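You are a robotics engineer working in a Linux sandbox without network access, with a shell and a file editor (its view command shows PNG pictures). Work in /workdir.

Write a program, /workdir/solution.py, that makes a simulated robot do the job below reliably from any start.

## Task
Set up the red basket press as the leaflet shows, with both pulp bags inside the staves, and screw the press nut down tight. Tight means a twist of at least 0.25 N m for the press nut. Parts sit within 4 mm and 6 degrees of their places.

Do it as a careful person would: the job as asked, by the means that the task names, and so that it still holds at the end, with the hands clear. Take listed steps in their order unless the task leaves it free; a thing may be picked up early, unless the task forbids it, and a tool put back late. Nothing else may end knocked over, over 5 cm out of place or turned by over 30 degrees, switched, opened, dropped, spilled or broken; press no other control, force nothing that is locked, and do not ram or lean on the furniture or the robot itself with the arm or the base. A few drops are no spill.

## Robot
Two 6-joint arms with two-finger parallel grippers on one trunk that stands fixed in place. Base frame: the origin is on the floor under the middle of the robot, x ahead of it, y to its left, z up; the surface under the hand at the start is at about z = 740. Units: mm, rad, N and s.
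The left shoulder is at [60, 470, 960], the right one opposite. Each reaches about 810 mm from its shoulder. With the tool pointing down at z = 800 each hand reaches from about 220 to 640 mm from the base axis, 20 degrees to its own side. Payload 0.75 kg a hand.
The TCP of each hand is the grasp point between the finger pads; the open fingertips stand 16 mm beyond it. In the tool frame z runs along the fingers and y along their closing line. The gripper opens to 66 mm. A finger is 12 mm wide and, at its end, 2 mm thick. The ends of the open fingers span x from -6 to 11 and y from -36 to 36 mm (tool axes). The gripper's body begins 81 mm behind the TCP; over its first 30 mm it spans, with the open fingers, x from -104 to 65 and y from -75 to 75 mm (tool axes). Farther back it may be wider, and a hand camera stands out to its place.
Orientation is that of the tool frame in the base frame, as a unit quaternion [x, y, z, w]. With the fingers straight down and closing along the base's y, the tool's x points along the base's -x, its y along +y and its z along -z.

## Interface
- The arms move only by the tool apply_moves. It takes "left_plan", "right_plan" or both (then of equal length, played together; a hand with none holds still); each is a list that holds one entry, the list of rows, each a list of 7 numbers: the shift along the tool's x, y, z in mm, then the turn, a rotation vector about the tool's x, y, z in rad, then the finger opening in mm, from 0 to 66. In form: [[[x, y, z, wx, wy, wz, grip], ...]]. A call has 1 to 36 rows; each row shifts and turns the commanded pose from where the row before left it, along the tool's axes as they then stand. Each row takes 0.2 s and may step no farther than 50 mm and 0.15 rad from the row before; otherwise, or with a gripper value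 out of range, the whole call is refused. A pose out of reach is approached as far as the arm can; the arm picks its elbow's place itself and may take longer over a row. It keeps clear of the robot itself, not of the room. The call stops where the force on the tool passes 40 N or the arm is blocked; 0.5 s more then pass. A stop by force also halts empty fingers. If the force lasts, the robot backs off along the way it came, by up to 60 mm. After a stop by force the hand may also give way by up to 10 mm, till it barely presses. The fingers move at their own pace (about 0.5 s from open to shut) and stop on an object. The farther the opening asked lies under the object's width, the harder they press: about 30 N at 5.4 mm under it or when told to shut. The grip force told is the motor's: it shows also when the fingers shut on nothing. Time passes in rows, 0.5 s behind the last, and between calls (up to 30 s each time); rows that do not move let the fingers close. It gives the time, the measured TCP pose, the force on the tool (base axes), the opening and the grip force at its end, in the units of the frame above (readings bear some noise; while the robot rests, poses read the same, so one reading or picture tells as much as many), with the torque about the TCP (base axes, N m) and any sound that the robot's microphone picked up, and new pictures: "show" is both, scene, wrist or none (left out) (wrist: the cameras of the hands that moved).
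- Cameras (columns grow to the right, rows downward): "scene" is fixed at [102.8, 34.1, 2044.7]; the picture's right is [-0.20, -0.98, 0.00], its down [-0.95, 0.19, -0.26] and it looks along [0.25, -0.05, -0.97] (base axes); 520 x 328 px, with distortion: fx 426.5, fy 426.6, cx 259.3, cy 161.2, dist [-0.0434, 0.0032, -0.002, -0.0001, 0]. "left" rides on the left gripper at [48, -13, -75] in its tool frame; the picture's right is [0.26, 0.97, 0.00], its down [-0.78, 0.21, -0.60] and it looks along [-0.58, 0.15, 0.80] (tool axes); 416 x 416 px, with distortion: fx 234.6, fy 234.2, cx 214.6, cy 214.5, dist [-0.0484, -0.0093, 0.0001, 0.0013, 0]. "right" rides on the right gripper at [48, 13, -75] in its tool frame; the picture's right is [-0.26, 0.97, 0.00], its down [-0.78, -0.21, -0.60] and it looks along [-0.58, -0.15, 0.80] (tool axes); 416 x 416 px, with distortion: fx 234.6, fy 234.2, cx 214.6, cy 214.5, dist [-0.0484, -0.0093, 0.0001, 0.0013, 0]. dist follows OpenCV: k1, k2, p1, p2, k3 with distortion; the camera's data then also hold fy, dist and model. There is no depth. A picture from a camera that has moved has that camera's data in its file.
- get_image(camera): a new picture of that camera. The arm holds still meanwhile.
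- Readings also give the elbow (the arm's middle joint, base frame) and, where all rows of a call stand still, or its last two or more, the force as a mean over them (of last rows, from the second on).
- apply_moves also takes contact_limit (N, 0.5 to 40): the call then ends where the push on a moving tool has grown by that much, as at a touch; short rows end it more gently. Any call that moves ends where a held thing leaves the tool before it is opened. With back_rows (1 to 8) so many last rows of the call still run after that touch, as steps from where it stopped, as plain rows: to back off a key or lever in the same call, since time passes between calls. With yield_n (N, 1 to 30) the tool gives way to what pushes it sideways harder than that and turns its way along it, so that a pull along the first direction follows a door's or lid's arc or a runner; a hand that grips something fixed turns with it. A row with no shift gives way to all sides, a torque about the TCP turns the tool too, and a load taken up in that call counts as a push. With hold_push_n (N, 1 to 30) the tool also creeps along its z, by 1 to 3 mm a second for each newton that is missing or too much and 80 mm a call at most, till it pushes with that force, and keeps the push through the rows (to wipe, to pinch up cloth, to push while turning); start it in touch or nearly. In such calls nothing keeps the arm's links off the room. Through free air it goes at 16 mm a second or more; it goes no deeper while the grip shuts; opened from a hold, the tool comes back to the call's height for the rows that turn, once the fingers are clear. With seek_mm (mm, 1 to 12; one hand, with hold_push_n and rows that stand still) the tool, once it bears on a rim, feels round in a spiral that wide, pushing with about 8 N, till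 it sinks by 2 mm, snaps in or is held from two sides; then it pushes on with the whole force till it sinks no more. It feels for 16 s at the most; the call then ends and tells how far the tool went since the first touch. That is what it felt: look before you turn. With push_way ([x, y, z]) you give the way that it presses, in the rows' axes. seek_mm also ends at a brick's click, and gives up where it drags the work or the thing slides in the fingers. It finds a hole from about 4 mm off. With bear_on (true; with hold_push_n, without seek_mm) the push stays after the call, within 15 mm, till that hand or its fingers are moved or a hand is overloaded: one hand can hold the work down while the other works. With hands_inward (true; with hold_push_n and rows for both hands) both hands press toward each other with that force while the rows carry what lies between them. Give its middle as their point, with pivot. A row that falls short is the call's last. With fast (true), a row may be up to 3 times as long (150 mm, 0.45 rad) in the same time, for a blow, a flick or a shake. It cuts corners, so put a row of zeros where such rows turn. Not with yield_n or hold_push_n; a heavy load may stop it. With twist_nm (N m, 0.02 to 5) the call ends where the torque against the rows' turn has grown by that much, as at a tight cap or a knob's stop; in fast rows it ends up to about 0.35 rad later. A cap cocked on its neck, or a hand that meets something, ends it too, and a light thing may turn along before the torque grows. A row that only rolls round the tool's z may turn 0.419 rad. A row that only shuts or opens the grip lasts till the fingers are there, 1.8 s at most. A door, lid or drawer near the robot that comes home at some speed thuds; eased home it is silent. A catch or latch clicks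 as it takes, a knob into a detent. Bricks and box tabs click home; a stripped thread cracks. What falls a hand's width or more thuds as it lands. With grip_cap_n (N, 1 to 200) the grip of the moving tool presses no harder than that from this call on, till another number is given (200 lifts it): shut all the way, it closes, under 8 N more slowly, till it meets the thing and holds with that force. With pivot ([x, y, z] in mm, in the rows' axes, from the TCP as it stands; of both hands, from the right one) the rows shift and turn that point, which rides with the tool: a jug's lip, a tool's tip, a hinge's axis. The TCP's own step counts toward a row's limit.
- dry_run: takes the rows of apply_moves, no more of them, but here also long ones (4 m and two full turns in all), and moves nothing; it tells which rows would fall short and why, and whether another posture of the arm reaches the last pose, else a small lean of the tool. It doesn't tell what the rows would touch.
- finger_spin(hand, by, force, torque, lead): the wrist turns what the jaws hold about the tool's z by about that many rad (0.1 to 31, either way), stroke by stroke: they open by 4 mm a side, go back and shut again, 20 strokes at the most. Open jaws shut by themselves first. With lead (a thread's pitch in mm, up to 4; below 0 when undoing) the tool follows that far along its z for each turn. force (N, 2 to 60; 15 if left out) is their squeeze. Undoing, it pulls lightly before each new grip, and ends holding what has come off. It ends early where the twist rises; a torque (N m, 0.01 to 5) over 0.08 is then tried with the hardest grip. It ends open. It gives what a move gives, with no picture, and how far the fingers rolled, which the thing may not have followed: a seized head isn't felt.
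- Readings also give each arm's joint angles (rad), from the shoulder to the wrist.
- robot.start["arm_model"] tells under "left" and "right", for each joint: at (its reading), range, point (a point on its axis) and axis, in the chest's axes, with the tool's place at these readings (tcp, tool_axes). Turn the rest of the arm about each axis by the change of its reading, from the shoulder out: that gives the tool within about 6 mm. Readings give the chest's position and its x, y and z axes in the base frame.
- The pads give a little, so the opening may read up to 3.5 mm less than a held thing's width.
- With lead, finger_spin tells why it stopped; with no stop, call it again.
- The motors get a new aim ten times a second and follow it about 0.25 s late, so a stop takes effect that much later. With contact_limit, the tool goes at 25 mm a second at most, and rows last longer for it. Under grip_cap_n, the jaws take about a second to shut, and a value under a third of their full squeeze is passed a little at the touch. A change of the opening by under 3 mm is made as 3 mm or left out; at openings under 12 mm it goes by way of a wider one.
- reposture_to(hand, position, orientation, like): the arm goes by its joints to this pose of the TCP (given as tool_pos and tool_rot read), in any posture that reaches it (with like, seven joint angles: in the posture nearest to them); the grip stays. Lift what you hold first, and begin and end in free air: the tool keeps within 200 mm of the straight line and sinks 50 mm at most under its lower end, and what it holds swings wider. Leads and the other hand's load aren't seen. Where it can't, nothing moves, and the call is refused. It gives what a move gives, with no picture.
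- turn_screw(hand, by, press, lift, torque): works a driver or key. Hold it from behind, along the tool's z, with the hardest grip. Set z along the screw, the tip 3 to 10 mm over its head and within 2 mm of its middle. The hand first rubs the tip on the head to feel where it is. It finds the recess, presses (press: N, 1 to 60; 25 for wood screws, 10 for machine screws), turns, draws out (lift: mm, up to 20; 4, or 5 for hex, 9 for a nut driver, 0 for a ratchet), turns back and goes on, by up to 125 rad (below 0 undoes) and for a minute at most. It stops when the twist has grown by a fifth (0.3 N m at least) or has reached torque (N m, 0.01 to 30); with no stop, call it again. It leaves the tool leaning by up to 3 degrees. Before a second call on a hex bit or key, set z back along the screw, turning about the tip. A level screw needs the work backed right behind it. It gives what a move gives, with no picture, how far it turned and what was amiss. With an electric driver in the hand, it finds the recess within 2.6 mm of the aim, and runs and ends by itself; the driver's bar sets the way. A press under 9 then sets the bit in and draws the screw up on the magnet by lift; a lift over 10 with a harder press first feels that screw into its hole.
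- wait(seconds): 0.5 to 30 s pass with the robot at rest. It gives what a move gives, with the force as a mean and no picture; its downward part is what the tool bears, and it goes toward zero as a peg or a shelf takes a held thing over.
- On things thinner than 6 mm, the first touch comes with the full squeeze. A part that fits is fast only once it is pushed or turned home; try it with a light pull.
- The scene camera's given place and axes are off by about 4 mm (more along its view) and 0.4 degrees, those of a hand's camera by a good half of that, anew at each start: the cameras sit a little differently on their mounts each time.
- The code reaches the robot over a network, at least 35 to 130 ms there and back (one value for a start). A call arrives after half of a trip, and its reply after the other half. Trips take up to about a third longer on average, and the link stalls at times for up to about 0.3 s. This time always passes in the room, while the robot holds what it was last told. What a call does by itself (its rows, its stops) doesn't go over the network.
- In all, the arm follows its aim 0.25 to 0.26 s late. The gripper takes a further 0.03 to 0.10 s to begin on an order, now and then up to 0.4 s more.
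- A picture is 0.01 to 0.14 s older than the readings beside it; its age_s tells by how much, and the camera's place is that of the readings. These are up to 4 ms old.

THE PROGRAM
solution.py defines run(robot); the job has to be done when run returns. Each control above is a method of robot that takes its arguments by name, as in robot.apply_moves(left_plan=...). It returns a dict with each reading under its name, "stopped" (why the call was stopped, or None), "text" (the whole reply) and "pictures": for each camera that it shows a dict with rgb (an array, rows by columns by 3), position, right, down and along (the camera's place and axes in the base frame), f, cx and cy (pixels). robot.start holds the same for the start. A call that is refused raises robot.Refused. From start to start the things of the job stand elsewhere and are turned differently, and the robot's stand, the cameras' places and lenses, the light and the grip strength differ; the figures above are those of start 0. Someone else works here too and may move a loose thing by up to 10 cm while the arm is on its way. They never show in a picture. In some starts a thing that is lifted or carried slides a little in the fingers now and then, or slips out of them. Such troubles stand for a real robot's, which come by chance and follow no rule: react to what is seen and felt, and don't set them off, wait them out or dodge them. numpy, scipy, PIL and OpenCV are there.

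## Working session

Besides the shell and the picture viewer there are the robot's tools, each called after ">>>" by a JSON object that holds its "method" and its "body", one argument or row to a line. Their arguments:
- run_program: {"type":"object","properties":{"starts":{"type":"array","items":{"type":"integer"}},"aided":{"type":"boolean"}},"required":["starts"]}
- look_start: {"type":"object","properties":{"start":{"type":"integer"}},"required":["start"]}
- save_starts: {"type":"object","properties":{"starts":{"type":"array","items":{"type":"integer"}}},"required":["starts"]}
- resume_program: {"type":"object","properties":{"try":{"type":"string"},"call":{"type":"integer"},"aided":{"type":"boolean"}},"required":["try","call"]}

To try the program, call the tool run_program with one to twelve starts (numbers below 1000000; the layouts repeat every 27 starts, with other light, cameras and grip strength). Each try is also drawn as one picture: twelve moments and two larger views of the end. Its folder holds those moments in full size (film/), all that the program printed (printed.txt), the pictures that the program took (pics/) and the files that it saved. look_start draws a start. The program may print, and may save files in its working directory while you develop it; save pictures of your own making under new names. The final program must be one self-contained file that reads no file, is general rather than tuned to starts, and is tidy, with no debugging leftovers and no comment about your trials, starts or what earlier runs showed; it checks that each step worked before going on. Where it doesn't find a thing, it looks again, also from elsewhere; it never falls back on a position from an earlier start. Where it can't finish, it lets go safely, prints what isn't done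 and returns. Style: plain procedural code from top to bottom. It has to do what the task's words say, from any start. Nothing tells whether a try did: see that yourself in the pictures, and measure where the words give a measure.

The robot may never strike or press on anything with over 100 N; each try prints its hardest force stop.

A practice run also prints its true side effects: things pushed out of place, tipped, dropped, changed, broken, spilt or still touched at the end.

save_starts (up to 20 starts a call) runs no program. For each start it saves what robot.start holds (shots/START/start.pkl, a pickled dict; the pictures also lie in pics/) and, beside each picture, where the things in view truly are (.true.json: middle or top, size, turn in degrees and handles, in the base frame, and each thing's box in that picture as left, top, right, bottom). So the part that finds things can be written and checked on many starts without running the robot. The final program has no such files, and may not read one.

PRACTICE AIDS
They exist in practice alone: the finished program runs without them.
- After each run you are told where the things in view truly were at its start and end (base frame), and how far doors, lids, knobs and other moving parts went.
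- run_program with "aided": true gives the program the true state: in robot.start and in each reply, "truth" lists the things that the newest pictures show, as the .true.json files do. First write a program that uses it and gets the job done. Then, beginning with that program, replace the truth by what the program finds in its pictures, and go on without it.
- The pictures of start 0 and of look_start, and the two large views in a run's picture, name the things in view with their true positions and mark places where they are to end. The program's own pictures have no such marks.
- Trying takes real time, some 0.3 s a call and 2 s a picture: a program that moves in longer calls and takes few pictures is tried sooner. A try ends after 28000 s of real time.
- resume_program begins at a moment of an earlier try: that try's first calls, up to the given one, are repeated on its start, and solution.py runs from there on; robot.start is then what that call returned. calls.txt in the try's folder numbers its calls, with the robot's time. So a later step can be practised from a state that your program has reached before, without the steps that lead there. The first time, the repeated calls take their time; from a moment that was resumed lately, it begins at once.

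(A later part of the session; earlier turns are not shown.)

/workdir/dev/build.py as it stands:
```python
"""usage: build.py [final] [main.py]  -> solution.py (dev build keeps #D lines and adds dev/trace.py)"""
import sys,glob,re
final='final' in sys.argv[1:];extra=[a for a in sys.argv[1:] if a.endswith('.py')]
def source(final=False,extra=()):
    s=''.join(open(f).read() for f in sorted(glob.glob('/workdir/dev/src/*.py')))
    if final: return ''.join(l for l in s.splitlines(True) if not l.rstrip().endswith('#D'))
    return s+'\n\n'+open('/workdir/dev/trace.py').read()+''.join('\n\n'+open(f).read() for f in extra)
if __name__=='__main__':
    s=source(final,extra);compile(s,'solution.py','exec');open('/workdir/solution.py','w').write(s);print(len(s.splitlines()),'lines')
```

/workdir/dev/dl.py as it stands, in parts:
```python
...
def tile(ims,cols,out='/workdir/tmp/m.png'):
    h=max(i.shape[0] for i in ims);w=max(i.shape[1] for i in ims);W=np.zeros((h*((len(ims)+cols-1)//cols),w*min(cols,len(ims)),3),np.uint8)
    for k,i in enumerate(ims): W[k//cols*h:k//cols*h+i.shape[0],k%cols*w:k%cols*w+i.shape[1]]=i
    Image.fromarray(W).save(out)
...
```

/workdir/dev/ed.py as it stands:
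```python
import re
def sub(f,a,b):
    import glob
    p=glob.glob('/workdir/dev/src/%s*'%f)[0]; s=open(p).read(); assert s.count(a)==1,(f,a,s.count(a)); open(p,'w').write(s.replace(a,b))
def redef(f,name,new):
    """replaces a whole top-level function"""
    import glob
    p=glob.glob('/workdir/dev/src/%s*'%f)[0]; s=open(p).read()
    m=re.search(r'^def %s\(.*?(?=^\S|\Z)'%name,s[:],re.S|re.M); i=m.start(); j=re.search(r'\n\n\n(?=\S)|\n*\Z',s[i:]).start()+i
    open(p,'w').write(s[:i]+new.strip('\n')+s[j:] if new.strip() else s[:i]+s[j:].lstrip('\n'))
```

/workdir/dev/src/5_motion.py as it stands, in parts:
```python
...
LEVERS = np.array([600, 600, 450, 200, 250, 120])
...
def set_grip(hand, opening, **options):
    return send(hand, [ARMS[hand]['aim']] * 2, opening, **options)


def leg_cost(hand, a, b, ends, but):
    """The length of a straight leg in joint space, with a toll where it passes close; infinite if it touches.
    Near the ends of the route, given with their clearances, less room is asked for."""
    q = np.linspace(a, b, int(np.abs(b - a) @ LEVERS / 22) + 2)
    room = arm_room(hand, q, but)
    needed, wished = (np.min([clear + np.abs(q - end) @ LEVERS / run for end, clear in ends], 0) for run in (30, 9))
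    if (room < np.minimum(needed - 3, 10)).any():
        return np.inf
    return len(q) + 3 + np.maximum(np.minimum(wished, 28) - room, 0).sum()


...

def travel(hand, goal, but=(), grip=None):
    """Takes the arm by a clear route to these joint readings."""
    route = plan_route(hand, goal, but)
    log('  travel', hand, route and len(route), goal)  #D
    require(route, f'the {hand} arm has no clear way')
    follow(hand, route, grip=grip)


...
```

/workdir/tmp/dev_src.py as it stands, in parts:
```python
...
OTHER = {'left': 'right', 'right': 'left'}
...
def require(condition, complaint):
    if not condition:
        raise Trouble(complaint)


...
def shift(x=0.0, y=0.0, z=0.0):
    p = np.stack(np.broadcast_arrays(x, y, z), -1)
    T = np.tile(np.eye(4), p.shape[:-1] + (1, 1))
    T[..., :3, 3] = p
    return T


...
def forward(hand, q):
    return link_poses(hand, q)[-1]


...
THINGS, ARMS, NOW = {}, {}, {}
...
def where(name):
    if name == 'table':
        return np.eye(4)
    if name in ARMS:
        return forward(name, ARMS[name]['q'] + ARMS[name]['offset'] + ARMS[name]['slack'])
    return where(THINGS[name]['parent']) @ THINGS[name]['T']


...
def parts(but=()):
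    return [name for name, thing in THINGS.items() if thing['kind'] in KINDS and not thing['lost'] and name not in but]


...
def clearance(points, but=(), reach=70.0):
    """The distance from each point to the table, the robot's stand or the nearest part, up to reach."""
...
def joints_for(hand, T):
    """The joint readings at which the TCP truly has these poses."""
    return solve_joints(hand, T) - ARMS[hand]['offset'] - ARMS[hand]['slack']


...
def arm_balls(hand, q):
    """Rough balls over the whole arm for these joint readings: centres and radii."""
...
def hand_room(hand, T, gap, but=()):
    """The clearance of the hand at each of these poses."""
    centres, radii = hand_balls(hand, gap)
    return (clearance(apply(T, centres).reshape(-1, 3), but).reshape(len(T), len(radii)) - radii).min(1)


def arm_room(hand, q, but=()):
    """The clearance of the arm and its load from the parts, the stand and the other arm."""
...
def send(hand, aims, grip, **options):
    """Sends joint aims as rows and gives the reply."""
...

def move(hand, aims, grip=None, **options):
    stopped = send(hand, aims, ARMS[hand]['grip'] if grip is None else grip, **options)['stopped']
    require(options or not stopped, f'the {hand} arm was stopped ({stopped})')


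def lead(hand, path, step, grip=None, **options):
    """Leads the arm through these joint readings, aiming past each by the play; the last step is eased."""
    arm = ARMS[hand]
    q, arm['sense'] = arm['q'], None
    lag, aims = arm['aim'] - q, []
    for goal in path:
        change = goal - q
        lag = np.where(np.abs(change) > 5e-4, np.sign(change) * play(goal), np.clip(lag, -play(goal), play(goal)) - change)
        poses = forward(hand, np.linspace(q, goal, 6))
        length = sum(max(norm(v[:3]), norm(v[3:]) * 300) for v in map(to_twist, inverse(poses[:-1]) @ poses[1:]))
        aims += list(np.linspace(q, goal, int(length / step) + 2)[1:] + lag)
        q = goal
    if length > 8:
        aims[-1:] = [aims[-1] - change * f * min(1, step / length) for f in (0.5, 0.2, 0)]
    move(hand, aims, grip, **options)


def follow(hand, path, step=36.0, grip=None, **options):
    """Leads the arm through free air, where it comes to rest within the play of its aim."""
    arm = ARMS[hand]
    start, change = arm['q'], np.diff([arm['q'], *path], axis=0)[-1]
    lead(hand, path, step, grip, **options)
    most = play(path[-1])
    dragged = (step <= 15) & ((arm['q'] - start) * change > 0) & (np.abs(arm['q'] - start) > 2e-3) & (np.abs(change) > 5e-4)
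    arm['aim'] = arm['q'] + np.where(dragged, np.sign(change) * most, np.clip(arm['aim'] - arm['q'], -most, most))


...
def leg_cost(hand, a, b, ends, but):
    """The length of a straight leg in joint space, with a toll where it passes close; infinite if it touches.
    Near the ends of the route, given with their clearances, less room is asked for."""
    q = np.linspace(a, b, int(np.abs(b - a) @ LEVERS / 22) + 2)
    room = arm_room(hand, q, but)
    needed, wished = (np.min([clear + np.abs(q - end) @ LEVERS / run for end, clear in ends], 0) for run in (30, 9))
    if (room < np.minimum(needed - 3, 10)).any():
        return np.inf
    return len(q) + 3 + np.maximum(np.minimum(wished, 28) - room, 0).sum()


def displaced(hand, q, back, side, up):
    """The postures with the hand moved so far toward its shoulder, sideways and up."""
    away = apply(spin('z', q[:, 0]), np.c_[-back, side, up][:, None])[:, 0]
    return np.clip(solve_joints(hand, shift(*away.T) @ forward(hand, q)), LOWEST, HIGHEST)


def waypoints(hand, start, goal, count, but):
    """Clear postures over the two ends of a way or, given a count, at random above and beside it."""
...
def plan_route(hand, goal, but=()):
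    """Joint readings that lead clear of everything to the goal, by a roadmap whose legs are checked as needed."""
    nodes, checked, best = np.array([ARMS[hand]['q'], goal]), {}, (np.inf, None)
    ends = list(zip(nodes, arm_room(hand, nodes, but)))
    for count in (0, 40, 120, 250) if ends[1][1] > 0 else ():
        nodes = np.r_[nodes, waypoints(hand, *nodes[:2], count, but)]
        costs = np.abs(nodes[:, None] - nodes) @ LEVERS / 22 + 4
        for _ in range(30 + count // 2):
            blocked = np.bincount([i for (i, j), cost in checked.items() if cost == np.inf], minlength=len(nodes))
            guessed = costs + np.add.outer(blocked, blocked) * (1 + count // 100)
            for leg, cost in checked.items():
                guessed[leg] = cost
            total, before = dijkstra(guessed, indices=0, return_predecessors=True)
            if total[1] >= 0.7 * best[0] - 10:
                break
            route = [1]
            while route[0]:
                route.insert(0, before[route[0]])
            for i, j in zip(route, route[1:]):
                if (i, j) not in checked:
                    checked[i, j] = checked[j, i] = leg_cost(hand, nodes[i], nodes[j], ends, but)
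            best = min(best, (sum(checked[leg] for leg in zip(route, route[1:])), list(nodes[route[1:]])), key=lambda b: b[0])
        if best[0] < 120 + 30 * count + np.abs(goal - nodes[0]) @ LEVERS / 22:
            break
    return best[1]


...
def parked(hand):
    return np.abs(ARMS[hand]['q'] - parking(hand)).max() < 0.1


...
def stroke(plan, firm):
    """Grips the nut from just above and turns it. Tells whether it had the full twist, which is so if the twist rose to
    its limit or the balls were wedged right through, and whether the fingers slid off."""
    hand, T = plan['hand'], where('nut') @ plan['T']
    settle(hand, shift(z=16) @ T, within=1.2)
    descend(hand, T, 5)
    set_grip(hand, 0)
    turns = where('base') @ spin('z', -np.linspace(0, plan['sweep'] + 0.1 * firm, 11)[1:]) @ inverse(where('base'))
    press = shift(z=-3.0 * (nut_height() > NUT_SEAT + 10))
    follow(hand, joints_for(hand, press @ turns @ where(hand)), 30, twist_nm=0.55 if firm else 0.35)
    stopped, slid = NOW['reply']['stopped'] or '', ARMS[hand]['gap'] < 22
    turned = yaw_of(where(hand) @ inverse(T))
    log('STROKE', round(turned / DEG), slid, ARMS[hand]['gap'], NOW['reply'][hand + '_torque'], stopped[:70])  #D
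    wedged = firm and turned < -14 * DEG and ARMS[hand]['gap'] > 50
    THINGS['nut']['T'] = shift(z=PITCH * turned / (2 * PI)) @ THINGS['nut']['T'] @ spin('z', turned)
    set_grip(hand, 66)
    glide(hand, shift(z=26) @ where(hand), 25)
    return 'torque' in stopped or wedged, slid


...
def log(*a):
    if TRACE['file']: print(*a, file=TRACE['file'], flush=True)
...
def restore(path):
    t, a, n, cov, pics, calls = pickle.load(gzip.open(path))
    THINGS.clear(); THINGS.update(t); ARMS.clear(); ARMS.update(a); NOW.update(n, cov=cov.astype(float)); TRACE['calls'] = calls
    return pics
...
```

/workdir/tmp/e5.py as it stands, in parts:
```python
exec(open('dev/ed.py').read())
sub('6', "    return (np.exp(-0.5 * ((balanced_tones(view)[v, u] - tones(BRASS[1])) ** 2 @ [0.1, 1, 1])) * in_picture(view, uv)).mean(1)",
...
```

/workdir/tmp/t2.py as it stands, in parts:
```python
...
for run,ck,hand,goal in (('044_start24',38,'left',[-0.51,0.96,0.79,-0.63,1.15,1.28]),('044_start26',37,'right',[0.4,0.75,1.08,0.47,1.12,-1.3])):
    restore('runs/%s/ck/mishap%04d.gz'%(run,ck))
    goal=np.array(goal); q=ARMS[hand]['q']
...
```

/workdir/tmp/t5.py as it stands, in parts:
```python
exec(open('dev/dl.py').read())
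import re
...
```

```bash
cd /workdir; cat dev/src/4_search.py dev/src/6_survey.py
```

```text
# ---------------------------------------------------------------- finding a part from scratch

WORKSPACE = (245, 790, -570, 450)
ON_TABLE = np.array([1, 1, 0.02, 2e-4, 2e-4, 0])
UPRIGHT = {'washer': shift(z=17)}
NOTHING = [np.zeros((0, 4, 3)), np.zeros((0, 3))]


def tones(rgb):
    """Brightness and two colour ratios, each scaled by how much it may vary on one material."""
    r, g, b = np.moveaxis(np.log(np.asarray(rgb, np.float32) + 12), -1, 0)
    return np.stack([g / 0.5, (r - g) / 0.16, (g - b) / 0.2], -1)


def balanced_tones(view):
    """The picture's tones, shifted so that the table has its usual ones."""
    if 'tones' not in view:
        x, y = combinations(np.arange(280, 700, 8.0), np.arange(-500, 500, 8.0))
        uv = pixels(view, apply(inverse(view['camera']), np.c_[x, y, np.full(len(x), TABLE)]))
        u, v = uv[in_picture(view, uv)].astype(int).T
        seen = tones(view['rgb'])
        table = seen[v, u]
        table = table[np.abs(table - tones(WOOD))[:, 1:].max(1) < 1.6]
        view['tones'] = seen + (tones(WOOD) - np.median(table, 0) if len(table) > 50 else 0)
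    return view['tones']


def colour_share(view, shape, T, others):
    """How well the mesh, and the table round it, explain the colours of the picture (0 to 1)."""
    eye = view['camera'][:3, 3]
    quads = apply(T, shape['quads'])
    area = norm(np.cross(quads[:, 2] - quads[:, 0], quads[:, 3] - quads[:, 1]), axis=1)
    area *= np.maximum((unit(eye - quads.mean(1)) * normals(quads)).sum(1), 0)
    points = np.einsum('nk,nkj->nj', RANDOM.dirichlet(np.ones(4), 200), quads[RANDOM.choice(len(quads), 200, p=area / area.sum())])
    low, high = quads.min((0, 1))[:2], quads.max((0, 1))[:2]
    points = np.r_[points, level((low + high) / 2 + circle(1, 40) * ((high - low) * 0.6 + 12), TABLE)]
    uv = pixels(view, apply(inverse(view['camera']), points))
    met, colour = cast(eye, unit(points - eye), np.r_[others[0], quads], np.r_[others[1], shape['colour']])
    ok = in_picture(view, uv) & (met > norm(points - eye, axis=1) - 1)
    u, v = np.rint(uv[ok]).astype(int).T
    alike = np.exp(-0.25 * ((balanced_tones(view)[v, u] - tones(colour[ok])) ** 2).sum(1))
    own, round_it = np.split(alike, [ok[:200].sum()])
    return (0.1 + own.mean()) * min(1, (round_it.sum() + 2) / (len(round_it) + 2) / 0.5) if len(own) > 10 else 0.0


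def edge_maps(view):
    """For each of 12 directions, how much the picture has an edge across it there or close by."""
    if 'maps' not in view:
        G = gradients(view, 0.9)[79:-79, 79:-79]
        maps = [norm(G[..., :3] * np.cos(a) + G[..., 3:] * np.sin(a), axis=2) for a in np.arange(12) * PI / 12]
        maps = [np.tanh(1.5 * np.maximum(m - 1.3 * maps[k - 6], 0)).astype(np.float32) for k, m in enumerate(maps)]
        view['maps'] = np.array([cv2.blur(cv2.dilate(m, np.ones((2, 2))), (2, 2), anchor=(0, 0)) for m in maps])
    return view['maps']


def covered(view, quads):
    """The pixels that these faces cover."""
    X = apply(inverse(view['camera']), quads)
    X = X[(X[..., 2].min(1) > 4) & ((normals(X) * X[:, 0]).sum(1) < 0)]
    mask = np.zeros(view['size'][::-1], np.uint8)
    for quad in np.clip(pixels(view, X), -3e3, 3e3).astype(np.int32):
        cv2.fillConvexPoly(mask, quad, 1)
    return mask


def likely_poses(view, name, rest, area, count):
    """Poses on the table at which the part's edges would lie best on those of the picture."""
    kind, (shape, members) = kind_of(name), shape_of(name)
    hidden = np.pad(cv2.dilate(covered(view, backdrop(view, members + ['stand'])[0]), np.ones((3, 3))), 1, constant_values=1)
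    maps = np.where(hidden, np.float32(0.15), edge_maps(view))
    period = kind['period'] if rest[2, 2] > 0.9 else 2 * PI
    yaws = {'base': [0], 'leaflet': [-0.26, 0.26], 'rack': [-0.52, 0, 0.52]}.get(name, np.arange(0, period or 0.1, PI / 6))
    middle = apply(rest, kind['middle']) * [1, 1, 0]
    centred = shift(*-middle) @ rest
    centre = [(area[0] + area[1]) / 2, (area[2] + area[3]) / 2, TABLE]
    step = np.clip(1.5 * min(norm(centre - view['camera'][:3, 3]), 1.3 * (view['camera'][2, 3] - TABLE)) / view['f'], 2, 5)
    turns = int(np.ceil(0.25 * kind['radius'] / step)) if period else 1
    xs, ys = [np.linspace(a, b, 2 * int(np.ceil((b - a) / step / 30)) + 1) for a, b in (area[:2], area[2:])]
    dx, dy, turn = combinations(*[np.arange(a[0] - a[1], a[1] - a[0], step) for a in (xs, ys)], ((np.arange(turns) + 0.5) / turns - 0.5) * PI / 6)
    moves = np.c_[dx, dy, 0 * dx, 0 * dx, 0 * dx, turn].T.astype(np.float32)
    found = []
    for x, y, yaw in zip(*combinations(xs[1::2], ys[1::2], yaws)):
        T = shift(x, y, TABLE)
        samples = edge_samples(view, shape, T @ spin('z', yaw) @ centred, NOTHING, 60 if kind['radius'] < 60 else 200, border=-60)
        if samples is None:
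            continue
        motion = samples['motion'] @ adjoint(inverse(spin('z', yaw) @ centred))
        at = (samples['uv'][..., None].astype(np.float32) + 1.5 + motion.astype(np.float32) @ moves).astype(np.int32)
        across = np.rint(np.arctan2(samples['across'][:, 1], samples['across'][:, 0]) * 12 / PI).astype(int) % 12
        score = samples['trust'] @ maps[across[:, None], np.clip(at[:, 1], 0, maps.shape[1] - 1), np.clip(at[:, 0], 0, maps.shape[2] - 1)]
        for _ in range(2):
            k = score.argmax()
            found.append((score[k] / samples['trust'].sum(), x + dx[k], y + dy[k], yaw + turn[k]))
            score[np.hypot(dx - dx[k], dy - dy[k]) < 25] = 0
    chosen = []
    for entry in sorted(found, reverse=True):
        if len(chosen) < count and sum(np.hypot(entry[1] - c[1], entry[2] - c[2]) < 25 for c in chosen) < 2:
            chosen.append(entry)
    return [shift(x, y, TABLE) @ spin('z', yaw) @ centred for _, x, y, yaw in chosen]


def table_spread(name, T, sd, turn):
    """The covariance of a part that can only slide and turn on the table."""
    about = inverse(T) @ shift(*apply(T, kind_of(name)['middle']))
    return spread(ON_TABLE * sd + [0, 0, 0, 0, 0, turn * (kind_of(name)['period'] > 0)], about)


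def search(views, name, area=WORKSPACE, rests=None, count=8):
    """The place in the area that the pictures together favour for the part: (merit, pose), or (0, None)."""
    shape, members = shape_of(name)
    others = [backdrop(view, members + ['stand']) for view in views]
    best = 0, None
    for first in views:
        for T in [T for rest in rests or [UPRIGHT.get(name, np.eye(4))] for T in likely_poses(first, name, rest, area, count)]:
            if clearance(apply(T, [kind_of(name)['middle']]), members + ['stand'])[0] < 2:
                continue
            merits, weights = [0], [0.25]
            for view, rest_of_scene in sorted(zip(views, others), key=lambda pair: pair[0] is not first):
                fit = fit_edges(view, shape, T, table_spread(name, T, 3.5, 0.06), rest_of_scene, False)
                if fit is not None:
                    fitted = T @ from_twist(fit['twist'])
                    merits.append((fit['match'] - 0.4) * colour_share(view, shape, fitted, rest_of_scene) ** 0.5)
                    weights.append(np.sqrt(min(fit['count'], 120) / 60) * min(1, fit['share'] / 0.4))
                    T = fitted if view is first else T
                    trace_search(view, name, fitted, fit, merits[-1])  #D
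                if view is first and merits[-1] < 0.07:
                    break
            if np.average(merits, weights=weights) > best[0]:
                best = np.average(merits, weights=weights), T
    return best


# ---------------------------------------------------------------- the survey

STAVES = [f'stave {k}' for k in range(12)]
BAGS = ['bag 0', 'bag 1']
LOOSE = ['hoop', 'plate', *BAGS, 'nut', 'washer', 'block']


def patch(x, y, radius, z=TABLE + 20):
    return level(np.r_[circle(radius, 8), [[0, 0]]] + [x, y], z)


def by_nearness(point):
    return sorted(HANDS, key=lambda hand: norm(point[:2] - SHOULDER[hand][:2]))


def find(views, name, area=WORKSPACE, rests=None):
    """Searches the pictures for a part and, if it is there, believes it."""
    merit, T = search(views, name, area, rests)
    log('  find', name, round(merit, 2), T if T is None else (T[:3, 3].round(), round(yaw_of(T) / DEG)))  #D
    if merit < {'nut': 0.12, 'washer': 0.12, 'bag': 0.22}.get(name.split()[0], 0.16) + 0.03 * (len(views) == 1):
        return False
    fresh = name not in THINGS
    put(name, 'table', T, table_spread(name, T, 12, 0.06))
    if name == 'rack' and fresh:
        for stave, slot in zip(STAVES, RACK_SLOTS):
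            put(stave, 'rack', slot, spread([0.3, 0.3, 0.1, 0.003, 0.003, 0.01]))
    if name == 'washer':
        put('stand', 'table', T @ inverse(UPRIGHT[name]), table_spread('stand', T, 3, 0))
    return True


def inspect(name, doubt=0.0, poses=None):
    """Looks at a part from close by, with one hand's camera and then with the other's, till it is seen where it should
    be or at one of these poses."""
    points = apply(where(name), kind_of(name)['points'][::len(kind_of(name)['points']) // 20])
    for hand in by_nearness(middle_of(name)):
        view = look_at(hand, points, 190, but=[name])
        if view and observe_any(view, name, [THINGS[name]['T']] if poses is None else poses, doubt):
            return True
    return False


def close_views(area):
    """Pictures from the hands' cameras that together cover the area."""
    xs, ys = [np.linspace(a, b, 2 * int(np.ceil((b - a) / 280)) + 1)[1::2] for a, b in (area[:2], area[2:])]
    for y, x in zip(*combinations(ys, xs)):
        view = look_at(by_nearness(np.array([x, y]))[0], patch(x, y, 130), 350, (0, -0.1, 0), parts())
        if view:
            yield view, (x - 150, x + 150, y - 150, y + 150)


def locate(name, areas=(WORKSPACE,)):
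    """Looks for a part, in one area after the other, from above and from the hands."""
    for area in areas:
        for hand in HANDS:
            park(hand)
        scene = look('scene')
        for view, part in close_views(area):
            if find([view, scene], name, part) or find([view], name, part):
                if name not in LOOSE + STAVES or inspect(name):
                    return
                forget(name)
    raise Trouble(f'the {name} was not found')


SIDES = spin('z', np.arange(12) * PI / 6)


def brass_round_base(view):
    """How much of the base's brass spout shows at each of its twelve sides, which otherwise look alike."""
    spouts = apply(where('base') @ SIDES, [[-r, 0, 30] for r in range(102, 118, 2)])
    uv = pixels(view, apply(inverse(view['camera']), spouts))
    u, v = np.moveaxis(np.clip(uv, 0, np.array(view['size']) - 1).astype(int), -1, 0)
    yellow = np.clip(balanced_tones(view)[v, u] @ [0, -1, 1] - 1, 0, 4)
    return (yellow * in_picture(view, uv)).mean(1)


def survey():
    """Finds the parts and calibrates both arms on the base."""
    for hand in HANDS:
        park(hand)
    scene = look('scene')
    for name, area in (('leaflet', (650, 900, -400, 200)), ('base', WORKSPACE), ('rack', WORKSPACE)):
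        if find([scene], name, area):
            observe(scene, name)
        else:
            locate(name, [area])
    brass = {hand: [] for hand in HANDS}
    for hand in HANDS:
        for distance, wish in ((380, (0, 0.2, 0)), (300, (0.7, 0.5, -0.8)), (260, (-0.7, 0.6, 0.8))):
            view = look_at(hand, patch(*where('base')[:2, 3], 90, TABLE + 50), distance, wish, ['base'])
            if view and 'base' in view['bearings']:
                brass[hand].append(brass_round_base(view))
        require(brass[hand], f'the {hand} camera does not see the base')
        park(hand)
    log('BRASS', np.sum(brass['left'] + brass['right'], 0))  #D
    relabel('base', SIDES[np.sum(brass['left'] + brass['right'], 0).argmax()])
    views = [look_at(hand, patch(x, y, 150), 400, (0, -0.1, 0), parts())
             for hand, x, y in (('right', 380, -130), ('right', 400, -400), ('right', 630, -380), ('left', 400, 150))]
    for hand in HANDS:
        park(hand)
    views = [view for view in [look('scene'), *views] if view]
    for name in [name for name in LOOSE if not find(views, name)]:
        locate(name)
    NOW['unknown up to'] = 0
```

```bash
cd /workdir; export OMP_NUM_THREADS=1 OPENBLAS_NUM_THREADS=1; cat > tmp/t3.py <<'E'
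exec(open('dev/dl.py').read())
import time
for run,ck,hand,goal in (('045_start114',28,'left',[-0.99,0.9,1.27,0.46,1.94,-2.67]),('045_start114',410,'left',[-1.07,0.92,1.19,1.99,0.6,-2.27]),('045_start114',411,'left',[-1.07,0.92,1.19,1.99,0.6,-2.27])):
    restore('runs/%s/ck/mishap%04d.gz'%(run,ck))
    goal=np.array(goal); q=ARMS[hand]['q']
    print('q',q,'ends',arm_room(hand,np.array([q,goal])), 'gap',ARMS[hand]['gap'], 'other', ARMS[OTHER[hand]]['q'], parked(OTHER[hand]), NOW['unknown up to'])
    ends=list(zip([q,goal],arm_room(hand,np.array([q,goal]))))
    W=displaced(hand, np.repeat([q, goal], 5, 0), *np.tile([[0, 0, 0, 50, 90], [0] * 5, [45, 90, 140, 90, 180]], 2))
    print(arm_room(hand,W).round())
    for k,w in enumerate(W):
        a=[q,goal][k//5]; qq=np.linspace(a,w,8)
        print(k,leg_cost(hand,a,w,ends,()),arm_room(hand,qq).round())
    for _ in range(3):
        t=time.time(); r=plan_route(hand,goal); print(r and len(r),time.time()-t)
E
python tmp/t3.py; grep -n "MISHAP\|PLAN\|travel" runs/045_start114/log.txt | sed -n 1,12p
```

```text
q [ 0.14 -0.53  1.98 -0.02  1.49  0.04] ends [32.   -0.46] gap 65.9 other [-0.14 -0.52  1.98  0.02  1.48 -0.05] True 0
[32. 32. 32. 32. 32. 24. 32. 32. 32. 32.]
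0 10.0 [32. 32. 32. 32. 32. 32. 32. 32.]
1 17.0 [32. 32. 32. 32. 32. 32. 32. 32.]
2 26.0 [32. 32. 32. 32. 32. 32. 32. 32.]
3 16.0 [32. 32. 32. 32. 32. 32. 32. 32.]
4 26.0 [32. 32. 32. 32. 32. 32. 32. 32.]
5 10.423188153546583 [-0.  0.  0.  1.  6. 12. 18. 24.]
6 15.308265567576198 [-0.  0.  6. 18. 30. 32. 32. 32.]
7 20.49105099958393 [-0.  1. 14. 29. 32. 32. 32. 32.]
8 25.80546620299483 [-0.  2.  9. 21. 32. 32. 32. 32.]
9 35.30309087362793 [-0. 10. 32. 32. 32. 32. 32. 32.]
None 0.0034422874450683594
None 0.003190279006958008
None 0.0026907920837402344
q [-0.09  0.83  1.47 -1.53  1.39  2.28] ends [29.36  9.29] gap 8.8 other [-0.16 -0.54  1.99  0.04  1.49 -0.05] True 0
[30. 32. 32. 32. 32.  9. 31. 32. 32. 32.]
0 8.0 [29. 29. 29. 30. 30. 30. 30. 30.]
1 11.0 [29. 29. 30. 30. 30. 32. 32. 32.]
2 15.0 [29. 30. 30. 31. 32. 32. 32. 32.]
3 19.0 [29. 30. 30. 31. 32. 32. 32. 32.]
4 29.0 [29. 30. 32. 32. 32. 32. 32. 32.]
5 inf [9. 9. 9. 9. 9. 9. 9. 9.]
6 inf [ 9.  8.  8.  7.  7. 12. 20. 31.]
7 inf [ 9.  7.  5.  7. 20. 32. 32. 32.]
8 inf [ 9.  8. 10. 20. 27. 32. 32. 32.]
9 inf [ 9. 11. 20. 32. 32. 32. 32. 32.]
6 11.843584299087524
None 24.670835733413696
6 8.402406930923462
q [-0.09  0.82  1.47 -1.53  1.39  2.28] ends [29.26  9.29] gap 8.8 other [-0.16 -0.54  1.99  0.04  1.49 -0.06] True 0
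[30. 32. 32. 32. 32.  9. 31. 32. 32. 32.]
0 8.0 [29. 29. 29. 30. 30. 30. 30. 30.]
1 11.0 [29. 29. 30. 30. 30. 32. 32. 32.]
2 15.0 [29. 29. 30. 31. 32. 32. 32. 32.]
3 19.0 [29. 29. 30. 31. 32. 32. 32. 32.]
4 29.0 [29. 30. 32. 32. 32. 32. 32. 32.]
5 inf [9. 9. 9. 9. 9. 9. 9. 9.]
6 inf [ 9.  8.  8.  7.  7. 12. 20. 31.]
7 inf [ 9.  7.  5.  7. 20. 32. 32. 32.]
8 inf [ 9.  8. 10. 20. 27. 32. 32. 32.]
9 inf [ 9. 11. 20. 32. 32. 32. 32. 32.]
None 24.977389574050903
5 23.420059204101562
4 24.20311975479126
66:PLAN #28 bag 1 left pick cost 10.1 t65 z55 w35
67:  travel left None [-0.99  0.9   1.27  0.46  1.94 -2.67]
68:MISHAP #28 the left arm has no clear way
90:PLAN #37 bag 0 left pick cost 10.7 t55 z55 w33 skew 11
91:  travel left 1 [-0.67  0.7   1.56 -1.34  0.85  2.01]
114:PLAN #46 bag 0 left held cost 2.0 t54 z56 w34
115:  travel left 4 [-0.62  0.94  0.93 -0.99  0.66  1.29]
156:PLAN #62 bag 1 left pick cost 10.8 t35 z60 w35
157:  travel left 2 [-0.22 -0.    2.57 -1.2   0.57  2.11]
180:PLAN #71 bag 1 left held cost 7.2 t35 z59 w36
181:  travel left 3 [-0.73  0.88  0.88 -0.58  0.97  1.02]
234:PLAN #87 stave 5 left pick cost 6.1 t80 z55 w9 -> hand-over t80 z95 w9
```

```bash
cd /workdir; cat dev/src/7_grips.py
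```

```text
# ---------------------------------------------------------------- grips

TILTS = np.arange(-40, 86, 5) * DEG
HANDOVER_COST, DETOUR_COST = 2.0, 7.0
NO_PLAN = dict(cost=np.inf)


def grip_set(kind, x, y, z, heading, tilt, cost, skew=0.0, widest=61):
    """Tool poses in the part's frame with the pads shut on it at these points, less those where the hand would meet the
    part. A skewed grip is turned off the part's faces, which lets a hand reach farther."""
    x, y, z, heading, tilt, cost, skew = np.broadcast_arrays(x, y, z, heading, tilt, cost, skew)
    T = shift(x, y, z) @ pointing(heading + skew, tilt) @ shift(*-PAD)
    x, y, z = np.moveaxis(apply(inverse(T), surface_points(KINDS[kind]['mesh']['quads'], 2.5)), -1, 0)
    back, front, recess = (np.interp(z, FINGER[:, 0], FINGER[:, k]) for k in (1, 2, 3))
    between = (x > back) & (x < front) & (np.abs(y) < 36) & (z < FINGER[-1, 0])
    high, low = np.where(between, y - recess, -36).max(1), np.where(between, y + recess, 36).min(1)
    T, fits = T @ shift(y=(high + low) / 2), high - low < widest
    for hand in HANDS:
        centres, radii = hand_balls(hand, high - low + 3.5)
        fits &= (distance_to(KINDS[kind], apply(T, centres).reshape(-1, 3)).reshape(len(T), -1) - 1.2 * radii).min(1) > 0
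    return some(dict(T=T, width=high - low, cost=cost, skew=skew), fits)


def some(grips, which):
    return {key: value[which] for key, value in grips.items()}


def joined(*sets):
    return {key: np.concatenate([grips[key] for grips in sets]) for key in sets[0]}


def stave_grips():
    """Across the faces or across the edges; at a stretch, with the very tips of the fingers."""
    narrow, tilt, depth = combinations([0, 1, 2], TILTS, [6, 10, 15, 22, 30, 45, 55])
    tips = narrow == 2
    cost = 3 * narrow + np.maximum(2 * (tilt - 0.2), 0) + 6 * np.maximum(0.1 - tilt, 0) + 0.6 * np.maximum(14 - depth, 0)
    grips = grip_set('stave', -5.0 * tips, 0, STAVE_LENGTH - depth, (narrow == 0) * PI / 2, tilt, np.where(tips & ((depth > 15) | (tilt < 0.6)), np.inf, cost))
    return some(grips, grips['cost'] < np.inf)


def bag_grips():
    """Across the flat and the round side, beside the middle, where the spindle will be."""
    def grips(tilts, offsets, skews):
        end, turned, tilt, offset, depth, skew = combinations([1, -1], [0, 1], tilts, offsets, [10, 15], skews)
        cost = 0.4 * (offset - 14) + 2 * tilt + 0.3 * (15 - depth) + 2 * turned + 20 * skew
        return grip_set('bag', 26, end * offset, BAG_HEIGHT - depth, turned * PI - end * PI / 2, tilt * (1 - 2 * turned), cost, end * skew)
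    return joined(grips(TILTS[8:-3], [14, 17, 20, 24], [0.0]), grips(TILTS[13:-3], [19, 24], [0.2, 0.35]))


def block_grips():
    skew, offset, tilt, height = combinations(0.2 * np.arange(-2, 3), [0, 22], TILTS[4:-2], [15, 19])
    cost = 2 * np.abs(tilt - 0.15) + 0.17 * (height - 15) + 0.1 * offset + 18 * np.abs(skew)
    return grip_set('block', 0, -offset, height, PI / 2, tilt, cost, skew)


def hoop_grips():
    side, tilt, depth = combinations([1, -1], TILTS[6:-3], [4, 7])
    return grip_set('hoop', 60.8, side * depth * np.sin(tilt), 22 - depth * np.cos(tilt), side * PI / 2, tilt,
                    3 * np.abs(tilt - 0.1) + 0.3 * (depth - 4), widest=15.5)


def middle_grips(kind, width, heights, heading=0.0):
    """Grips across a part's axis, with the pads at one of these heights, the best first."""
    tilt, k = combinations(TILTS[4:-2], range(len(heights)))
    return grip_set(kind, 0, 0, np.array(heights)[k], heading, tilt, 2 * np.abs(tilt - 0.15) + 0.7 * k, widest=width + 1.5)


GRIPS = {'stave': stave_grips(), 'bag': bag_grips(), 'hoop': hoop_grips(), 'plate': middle_grips('plate', 40, [38, 42]),
         'block': block_grips(), 'washer': middle_grips('washer', 34, [6, 7, 8, 9, 10]),
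         'nut': middle_grips('nut', 28, [19, 22, 24, 26], PI / 4)}
GIVING_GRIPS = some(dict(GRIPS['stave'], cost=0.3 * GRIPS['stave']['cost']), apply(GRIPS['stave']['T'], [PAD])[:, 0, 2] < STAVE_LENGTH - 40)


def variants(name, any_turn=False):
    """The turns that leave a part looking the same."""
    return spin('z', np.arange(0, 2 * PI - 0.01, PI / 12 if any_turn else kind_of(name)['period'] or PI / 12))


def strain(q):
    """A toll for a nearly straight elbow or wrist and for joints near their ends."""
    return 14 * np.maximum(0.95 - q[..., 2], 0) + 14 * np.maximum(0.6 - q[..., 4], 0) + 10 * np.maximum(0.15 - joint_room(q), 0)


def way_costs(hand, way, width, slack, but, least=1.5):
    """The cost of each of n ways (steps x n tool poses) for fingers that are open by slack, and shut at its first pose."""
    cost = np.where(reachable(hand, way).all(0), strain(joints_for(hand, way)).max(0), np.inf)
    room = np.where(cost < np.inf, np.inf, least)
    for T, extra in [(way[0], 0)] + [(step, slack) for step in way]:
        k = room > least
        room[k] = np.minimum(room[k], hand_room(hand, T[k], np.minimum(width[k] + extra, 66), but))
    return cost + np.where(room > least, 0.25 * np.maximum(7 - room, 0) ** 2, np.inf)


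def best_of(cost, turns):
    """For each grip, the least of its costs over the part's turns, and that turn."""
    cost = cost.reshape(len(turns), -1)
    return cost.min(0), turns[cost.argmin(0)]


def cheapest(plans):
    return min([NO_PLAN, *plans], key=lambda plan: plan['cost'])


def hover_height(name, at, T):
    """How far above these tool poses the fingers are well clear of a part that lies at that pose."""
    return apply(at, kind_of(name)['points'])[:, 2].max() + 26 - apply(T, [PAD])[..., 0, 2]


def holder(name):
    return THINGS[name]['parent'] if THINGS[name]['parent'] in HANDS and name in parts() else None


def grips_for(hand, name, grips, at=None):
    """Those of the grips in which this hand can pick the part up, each with the turn of the part's frame that it is
    meant for; of a part that is held, the grip that it is held in."""
    if at is None and holder(name):
        held = dict(T=inverse(THINGS[name]['T']), width=ARMS[holder(name)]['held width'], cost=0.0, skew=0.0, start=np.eye(4))
        return some({key: np.array([value]) for key, value in held.items()}, np.array([holder(name) == hand]))
    at, turns = where(name) if at is None else at, variants(name)
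    T = (at @ turns[:, None] @ grips['T']).reshape(-1, 4, 4)
    way = shift(z=np.outer([0, 0.3, 0.6, 1], hover_height(name, at, T))) @ T
    cost, start = best_of(way_costs(hand, way, np.tile(grips['width'], len(turns)), 14, [name]), turns)
    return some(dict(grips, cost=grips['cost'] + cost, start=start), cost < np.inf)


def grips_to(hand, name, grips, goal, way, least=1.5):
    """Those of the grips in which this hand can set the part down by way of poses in the goal's frame, each with the
    part's turn there."""
    turns = variants(name, name == 'nut')
    T = goal @ way[:, None] @ (turns[:, None] @ grips['T']).reshape(-1, 4, 4)
    cost, turn = best_of(way_costs(hand, T, np.tile(grips['width'], len(turns)), 6, [name], least), turns)
    return some(dict(grips, cost=grips['cost'] + cost, turn=turn), cost < np.inf)


def picks_of(name):
    return {hand: grips_for(hand, name, GRIPS[name.split()[0]]) for hand in HANDS}


def direct_plan(name, picks, goal, way):
    """The cheapest way for one hand, given the grips in which each can pick the part up, to take it to the goal."""
    placings = {hand: grips_to(hand, name, picks[hand], goal, way, -1 if holder(name) else 1.5) for hand in HANDS}
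    return cheapest(dict(some(grips, grips['cost'].argmin()), name=name, hand=hand) for hand, grips in placings.items() if len(grips['T']))


def hands_apart(giver, give, taker, take, gap):
    """The clearance between two hands at these poses, and as either of them backs off."""
    (a, ra), (b, rb) = hand_balls(giver, gap), hand_balls(taker, gap)
    a, b = apply(give, a), apply(take, b)
    backs = np.r_[np.outer([0, 20, 45], take[:3, 2]), -np.outer([20, 45], give[:3, 2])]
    return min((cdist(a + back, b) - ra[:, None] - rb).min() for back in backs)


def meeting_pose(name, giver, give, take):
    """A pose in the air at which one hand can pass the part to the other."""
    x, y, z, yaw, lean, roll = RANDOM.uniform([300, -80, 900, -PI, -0.8, -0.5], [470, 120, 1000, PI, 0.8, 0.5], (4000, 6)).T
    poses = shift(x, y, z) @ spin('z', yaw) @ spin('x', lean) @ spin('y', roll)
    cost, joints = 1.5 * (np.abs(lean) + np.abs(roll)) + (z - 900) / 100, {}
    for hand, grip in ((giver, give), (OTHER[giver], take)):
        way = poses @ grip @ shift(z=np.array([[0.0], [-55]]))
        joints[hand] = q = joints_for(hand, way)
        cost = cost + np.where(reachable(hand, way).all(0), strain(q).max(0) + 0.4 * np.abs(q[0, :, 3:]).sum(1), np.inf)
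    for k in np.argsort(cost)[:20]:
        (a, ra), (b, rb) = arm_balls(giver, joints[giver][0, k]), arm_balls(OTHER[giver], joints[OTHER[giver]][1, k])
        apart = (norm(a[:, None] - b, axis=2) - ra[:, None] - rb).min()
        if cost[k] < np.inf and apart > 12 and min(arm_room(h, joints[h][:, k], [OTHER[h], name]).min() for h in HANDS) > 25:
            return poses[k]
    return None


def handover_plan(name, goal, way, giver):
    """The cheapest way for one hand to take a stave by its middle and the other to take it on to the goal."""
    gives, takes, turns = grips_for(giver, name, GIVING_GRIPS), grips_to(OTHER[giver], name, GRIPS['stave'], goal, way), variants(name)
    i, k, t = combinations(np.arange(len(gives['T'])), np.arange(len(takes['T'])), np.arange(len(turns)))
    give, take = inverse(turns)[t] @ gives['T'][i], takes['T'][k]
    facing = (give[:, :3, 2] * take[:, :3, 2]).sum(1)
    cost = HANDOVER_COST + gives['cost'][i] + takes['cost'][k] + 6 * np.maximum(facing, 0) ** 2
    pairs = [j for j in np.argsort(cost) if facing[j] < 0.5][:500]
    rooms = [hands_apart(giver, give[j], OTHER[giver], take[j], 30) for j in pairs]
    for total, j in sorted((cost[j] + 0.3 * max(18 - room, 0), j) for j, room in zip(pairs, rooms) if room > 7)[:60:5]:
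        meeting = meeting_pose(name, giver, give[j], take[j])
        if meeting is not None:
            return dict(some(gives, i[j]), cost=total, name=name, hand=giver, meeting=meeting,
                        take=dict(some(takes, k[j]), start=turns[t[j]]))
    return NO_PLAN


def free_spots(name):
    """Poses on the table round the base at which the part would have room, the roomier ones first."""
    x, y, yaw = RANDOM.uniform([-165, -330, -PI], [60, 330, PI], (1200, 3)).T
    spots = shift(where('base')[0, 3] + x, where('base')[1, 3] + y, TABLE) @ spin('z', yaw) @ shift(*-kind_of(name)['middle'][:2])
    points = apply(spots, kind_of(name)['points'][::4])
    room = clearance(points.reshape(-1, 3), [name, 'table']).reshape(len(spots), -1).min(1)
    return [spots[k] for k in np.argsort(-np.minimum(room, 45), kind='stable') if room[k] > 18]


def detour_plan(name, goal=None, way=None):
    """The cheapest way to a spot on the table from which the part can be taken on to the goal in a new grip."""
    def shortlist(grips):
        return some(grips, np.argsort(grips['cost'])[:120:2])
    picks, best = {hand: shortlist(grips) for hand, grips in picks_of(name).items()}, NO_PLAN
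    onward = [] if goal is None else [(hand, shortlist(grips_to(hand, name, GRIPS[name.split()[0]], goal, way))) for hand in HANDS]
    least = sum(min([grips['cost'].min(initial=np.inf) for _, grips in choice], default=0) for choice in (picks.items(), onward))
    for count, spot in enumerate(free_spots(name)[:250] if least < np.inf else []):
        then = min([grips_for(hand, name, grips, spot)['cost'].min(initial=np.inf) for hand, grips in onward], default=0)
        if then + DETOUR_COST < best['cost']:
            plan = direct_plan(name, picks, spot, shift(z=[0, 15, 35]))
            best = cheapest([best, dict(plan, spot=spot, cost=plan['cost'] + then + DETOUR_COST)])
        if best['cost'] < DETOUR_COST + least + 1 + count / 10:
            break
    return best


def remoteness(name):
    """How glad one should be to get a stave placed: those at the end of the arms' reach suit only a few sockets."""
    nearest = norm(middle_of(name)[:2] - SHOULDER[by_nearness(middle_of('rack'))[0]][:2])
    return np.clip((nearest - 550) / 14, 0, 7) if THINGS[name]['parent'] == 'rack' else 0


def best_plan(names, goal, way):
    """Which of the parts to take to the goal, and how; the remote and the earlier ones are preferred."""
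    remote = sorted((name for name in names if remoteness(name) > 2), key=remoteness, reverse=True)[:3]
    best, least = NO_PLAN, np.inf
    for count, name in enumerate(remote + [name for name in names if name not in remote], -len(remote)):
        plan = direct_plan(name, picks_of(name), goal, way)
        if name in STAVES and plan['cost'] > HANDOVER_COST + 1.5:
            plan = cheapest([plan] + [handover_plan(name, goal, way, giver) for giver in HANDS])
        if plan['cost'] - remoteness(name) < least:
            best, least = plan, plan['cost'] - remoteness(name)
        if name in STAVES and count >= 0 and least < 4 + 2 * count:
            break
    if best['cost'] > DETOUR_COST + 5:
        best = cheapest([best] + [detour_plan(name, goal, way) for name in names[:2]])
    require(best is not NO_PLAN, f'no hand can bring the {names[0]} to its place')
    return best
```

```bash
cd /workdir; export OMP_NUM_THREADS=1 OPENBLAS_NUM_THREADS=1; cp -r dev/src tmp/src_045b; cat > tmp/e.py <<'E'
exec(open('dev/ed.py').read())
sub('5', '''    ends = list(zip(nodes, arm_room(hand, nodes, but)))
    for count in (0, 40, 120, 250) if ends[1][1] > 0 else ():
''', '''    rooms = arm_room(hand, nodes, but)
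    for count in (0, 40, 120, 250) if rooms[1] > 0 else ():
        ends = list(zip(nodes, np.maximum(rooms - count / 40, np.minimum(rooms, 5))))
''')
E
python tmp/e.py
cat > tmp/t3.py <<'E'
exec(open('dev/dl.py').read())
import time
for run,ck,hand,goal in (('045_start114',28,'left',[-0.99,0.9,1.27,0.46,1.94,-2.67]),('045_start114',410,'left',[-1.07,0.92,1.19,1.99,0.6,-2.27])):
    restore('runs/%s/ck/mishap%04d.gz'%(run,ck))
    goal=np.array(goal); q=ARMS[hand]['q']
    if ck==28:
        for gap in (66,49,35):
            ARMS[hand]['gap']=gap
            T=forward(hand,goal[None]+ARMS[hand]['offset'])
            c,r=arm_balls(hand,goal[None])
            print(gap,arm_room(hand,goal[None]),hand_room(hand,T,gap),(clearance(c[0,3:9],(),90)-r[3:9]), T[0,:3,3])
            for n in parts(): 
                x=hand_room(hand,T,gap,[m for m in parts() if m!=n]+['table'])
                if x<15: print('   ',n,x)
    for _ in range(4):
        t=time.time(); r=plan_route(hand,goal); print(r and len(r),time.time()-t)
E
python tmp/t3.py
```

```text
66 [-0.51] [-0.47] [42. 42. 42. 42. 42. 42.] [332.48 211.61 843.71]
    stave 0 [-0.47]
49 [7.01] [7.06] [42. 42. 42. 42. 42. 42.] [332.48 211.61 843.71]
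    stave 0 [7.06]
35 [13.9] [13.95] [42. 42. 42. 42. 42. 42.] [332.48 211.61 843.71]
    stave 0 [13.95]
2 0.20266461372375488
2 0.19725513458251953
2 0.19657588005065918
2 0.1883401870727539
6 11.878721237182617
None 25.383161783218384
None 26.442668437957764
6 24.010281324386597
```

```bash
cd /workdir; export OMP_NUM_THREADS=1 OPENBLAS_NUM_THREADS=1; cp tmp/src_045b/5_motion.py dev/src/; cat > tmp/e.py <<'E'
exec(open('dev/ed.py').read())
sub('5', '''    needed, wished = (np.min([clear + np.abs(q - end) @ LEVERS / run for end, clear in ends], 0) for run in (30, 9))
    if (room < np.minimum(needed - 3, 10)).any():
''', '''    needed = np.min([min(clear - 3, clear / 2) + np.abs(q - end) @ LEVERS / 35 for end, clear in ends], 0)
    wished = np.min([clear + np.abs(q - end) @ LEVERS / 9 for end, clear in ends], 0)
    if (room < np.minimum(needed, 10)).any():
''')
sub('5', '''def travel(hand, goal, but=(), grip=None):
    """Takes the arm by a clear route to these joint readings."""
    route''', '''def travel(hand, goal, but=(), grip=None):
    """Takes the arm by a clear route to these joint readings, with the fingers so far open."""
    if grip is not None and abs(grip - ARMS[hand]['gap']) > 3:
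        set_grip(hand, grip)
    route''')
E
python tmp/e.py; python tmp/t3.py; grep -n "but" dev/src/5_motion.py | head -30; grep -n "travel(\|plan_route(" dev/src/*.py
```

```text
66 [-0.51] [-0.47] [42. 42. 42. 42. 42. 42.] [332.48 211.61 843.71]
    stave 0 [-0.47]
49 [7.01] [7.06] [42. 42. 42. 42. 42. 42.] [332.48 211.61 843.71]
    stave 0 [7.06]
35 [13.9] [13.95] [42. 42. 42. 42. 42. 42.] [332.48 211.61 843.71]
    stave 0 [13.95]
2 0.1954808235168457
2 0.20216917991638184
2 0.19876861572265625
2 0.1966264247894287
4 1.5395658016204834
4 1.5181047916412354
4 1.5016493797302246
4 1.5094292163848877
21:def clearance(points, but=(), reach=70.0):
24:    if 'table' not in but:
26:    for name in parts(but):
63:def hand_room(hand, T, gap, but=()):
66:    return (clearance(apply(T, centres).reshape(-1, 3), but).reshape(len(T), len(radii)) - radii).min(1)
69:def arm_room(hand, q, but=()):
72:    but = (*but, load)
75:    room = np.minimum(hand_room(hand, T, ARMS[hand]['gap'], but),
76:                      (clearance(centres[:, 3:9].reshape(-1, 3), but, 90).reshape(len(q), -1) - radii[3:9]).min(1))
79:        room = np.minimum(room, clearance(points.reshape(-1, 3), but).reshape(len(q), -1).min(1))
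82:    if OTHER[hand] not in but:
208:def leg_cost(hand, a, b, ends, but):
212:    room = arm_room(hand, q, but)
226:def waypoints(hand, start, goal, count, but):
233:    return q[arm_room(hand, q, but) > 15]
236:def plan_route(hand, goal, but=()):
239:    ends = list(zip(nodes, arm_room(hand, nodes, but)))
241:        nodes = np.r_[nodes, waypoints(hand, *nodes[:2], count, but)]
256:                    checked[i, j] = checked[j, i] = leg_cost(hand, nodes[i], nodes[j], ends, but)
263:def travel(hand, goal, but=(), grip=None):
267:    route = plan_route(hand, goal, but)
321:def viewpoints(hand, points, distance, wish, but, doubt):
341:    scenery, best = backdrop(dict(arms=arm_quads([OTHER[hand]])), (*but, held_by(hand)))[0], []
348:def look_at(hand, points, distance, wish=None, but=(), doubt=None):
350:    for q in viewpoints(hand, np.array(points, float), distance, wish, but, doubt):
dev/src/5_motion.py:236:def plan_route(hand, goal, but=()):
dev/src/5_motion.py:263:def travel(hand, goal, but=(), grip=None):
dev/src/5_motion.py:267:    route = plan_route(hand, goal, but)
dev/src/5_motion.py:296:    route = None if parked(hand) else plan_route(hand, parking(hand))
dev/src/5_motion.py:351:        route = plan_route(hand, q)
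dev/src/8_handling.py:46:    travel(hand, joints_for(hand, above @ where(name) @ plan['T']), grip=min(plan['width'] + 14, 66))
dev/src/8_handling.py:64:    travel(taker, joints_for(taker, where(name) @ take['T'] @ back), grip=take['width'] + 22)
dev/src/8_handling.py:78:    travel(holder(name), joints_for(holder(name), tool_pose_for(name, T)))
dev/src/8_handling.py:297:        travel(hand, joints_for(hand, shift(z=32) @ planned @ plan['T']), grip=66)
```

```bash
cd /workdir; export OMP_NUM_THREADS=1 OPENBLAS_NUM_THREADS=1; cat > tmp/e.py <<'E'
exec(open('dev/ed.py').read())
sub('5','def leg_cost(hand, a, b, ends, but):','def leg_cost(hand, a, b, ends):')
sub('5','''22) + 2)
    room = arm_room(hand, q, but)''','''22) + 2)
    room = arm_room(hand, q)''')
sub('5','def waypoints(hand, start, goal, count, but):','def waypoints(hand, start, goal, count):')
sub('5','return q[arm_room(hand, q, but) > 15]','return q[arm_room(hand, q) > 15]')
sub('5','def plan_route(hand, goal, but=()):','def plan_route(hand, goal):')
sub('5','arm_room(hand, nodes, but)','arm_room(hand, nodes)')
sub('5','*nodes[:2], count, but)','*nodes[:2], count)')
sub('5','nodes[j], ends, but)','nodes[j], ends)')
redef('5','travel','''def travel(hand, goal):
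    """Takes the arm by a clear route to these joint readings."""
    route = plan_route(hand, goal)
    log('  travel', hand, route and len(route), goal)  #D
    require(route, f'the {hand} arm has no clear way')
    follow(hand, route)
''')
sub('8',"""    travel(hand, joints_for(hand, above @ where(name) @ plan['T']), grip=min(plan['width'] + 14, 66))
""","""    set_grip(hand, plan['width'] + 14)
    travel(hand, joints_for(hand, above @ where(name) @ plan['T']))
""")
sub('8',"""    travel(taker, joints_for(taker, where(name) @ take['T'] @ back), grip=take['width'] + 22)
""","""    set_grip(taker, take['width'] + 22)
    travel(taker, joints_for(taker, where(name) @ take['T'] @ back))
""")
sub('8',"""        travel(hand, joints_for(hand, shift(z=32) @ planned @ plan['T']), grip=66)
""","""        set_grip(hand, 66)
        travel(hand, joints_for(hand, shift(z=32) @ planned @ plan['T']))
""")
sub('5','''def move(hand, aims, grip=None, **options):
    stopped = send(hand, aims, ARMS[hand]['grip'] if grip is None else grip, **options)['stopped']''','''def move(hand, aims, **options):
    stopped = send(hand, aims, ARMS[hand]['grip'], **options)['stopped']''')
sub('5','def lead(hand, path, step, grip=None, **options):','def lead(hand, path, step, **options):')
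sub('5','    move(hand, aims, grip, **options)','    move(hand, aims, **options)')
sub('5','def follow(hand, path, step=36.0, grip=None, **options):','def follow(hand, path, step=36.0, **options):')
sub('5','lead(hand, path, step, grip, **options)','lead(hand, path, step, **options)')
E
python tmp/e.py; grep -n "grip=\|'grip'" dev/src/*.py; grep -n "move(\|lead(\|follow(" dev/src/*.py | grep -v "def "; python tmp/t3.py | tail -8
```

```text
dev/src/5_motion.py:110:        arm.update(aim=aim, grip=grip)
dev/src/5_motion.py:122:    stopped = send(hand, aims, ARMS[hand]['grip'], **options)['stopped']
dev/src/9_run.py:84:        if holder(name) != hand and ARMS[hand]['grip'] == 0:
dev/src/9_run.py:132:        arm.update(aim=arm['q'], grip=66.0, sense=None)
dev/src/9_run.py:146:            set_grip(hand, max(ARMS[hand]['grip'], ARMS[hand]['gap'] + 10))
dev/src/5_motion.py:114:        trace_move(hand, rows, options, reply)  #D
dev/src/5_motion.py:140:    move(hand, aims, **options)
dev/src/5_motion.py:147:    lead(hand, path, step, **options)
dev/src/5_motion.py:162:    follow(hand, straight_way(hand, T, 15), step)
dev/src/5_motion.py:180:        move(hand, np.r_[[back, back], path, path[-1:]] + lag)
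dev/src/5_motion.py:191:    move(hand, np.r_[path, path[-1:]] + ARMS[hand]['aim'] - ARMS[hand]['q'])
dev/src/5_motion.py:201:    move(hand, ARMS[hand]['aim'] + level(back + np.r_[np.tile(circle(radius, 6), (2, 1)), np.zeros((2, 2))], 0) @ turns.T)
dev/src/5_motion.py:268:    follow(hand, route)
dev/src/5_motion.py:296:        follow(hand, route)
dev/src/5_motion.py:351:            follow(hand, route)
dev/src/8_handling.py:232:    lead(hand, joints_for(hand, way[:max(np.cumprod(easy).sum(), 4)]), 15)
dev/src/8_handling.py:235:    lead(hand, straight_way(hand, shift(z=11) @ where(hand), 4), 4)
dev/src/8_handling.py:238:    move(hand, [joints_for(hand, turned)] * 2)
dev/src/8_handling.py:281:    follow(hand, joints_for(hand, press @ turns @ where(hand)), 30, twist_nm=0.55 if firm else 0.35)
2 0.20251917839050293
2 0.2092115879058838
2 0.19373083114624023
2 0.19420385360717773
4 1.5196402072906494
4 1.5716884136199951
4 1.5278065204620361
4 1.5501558780670166
```

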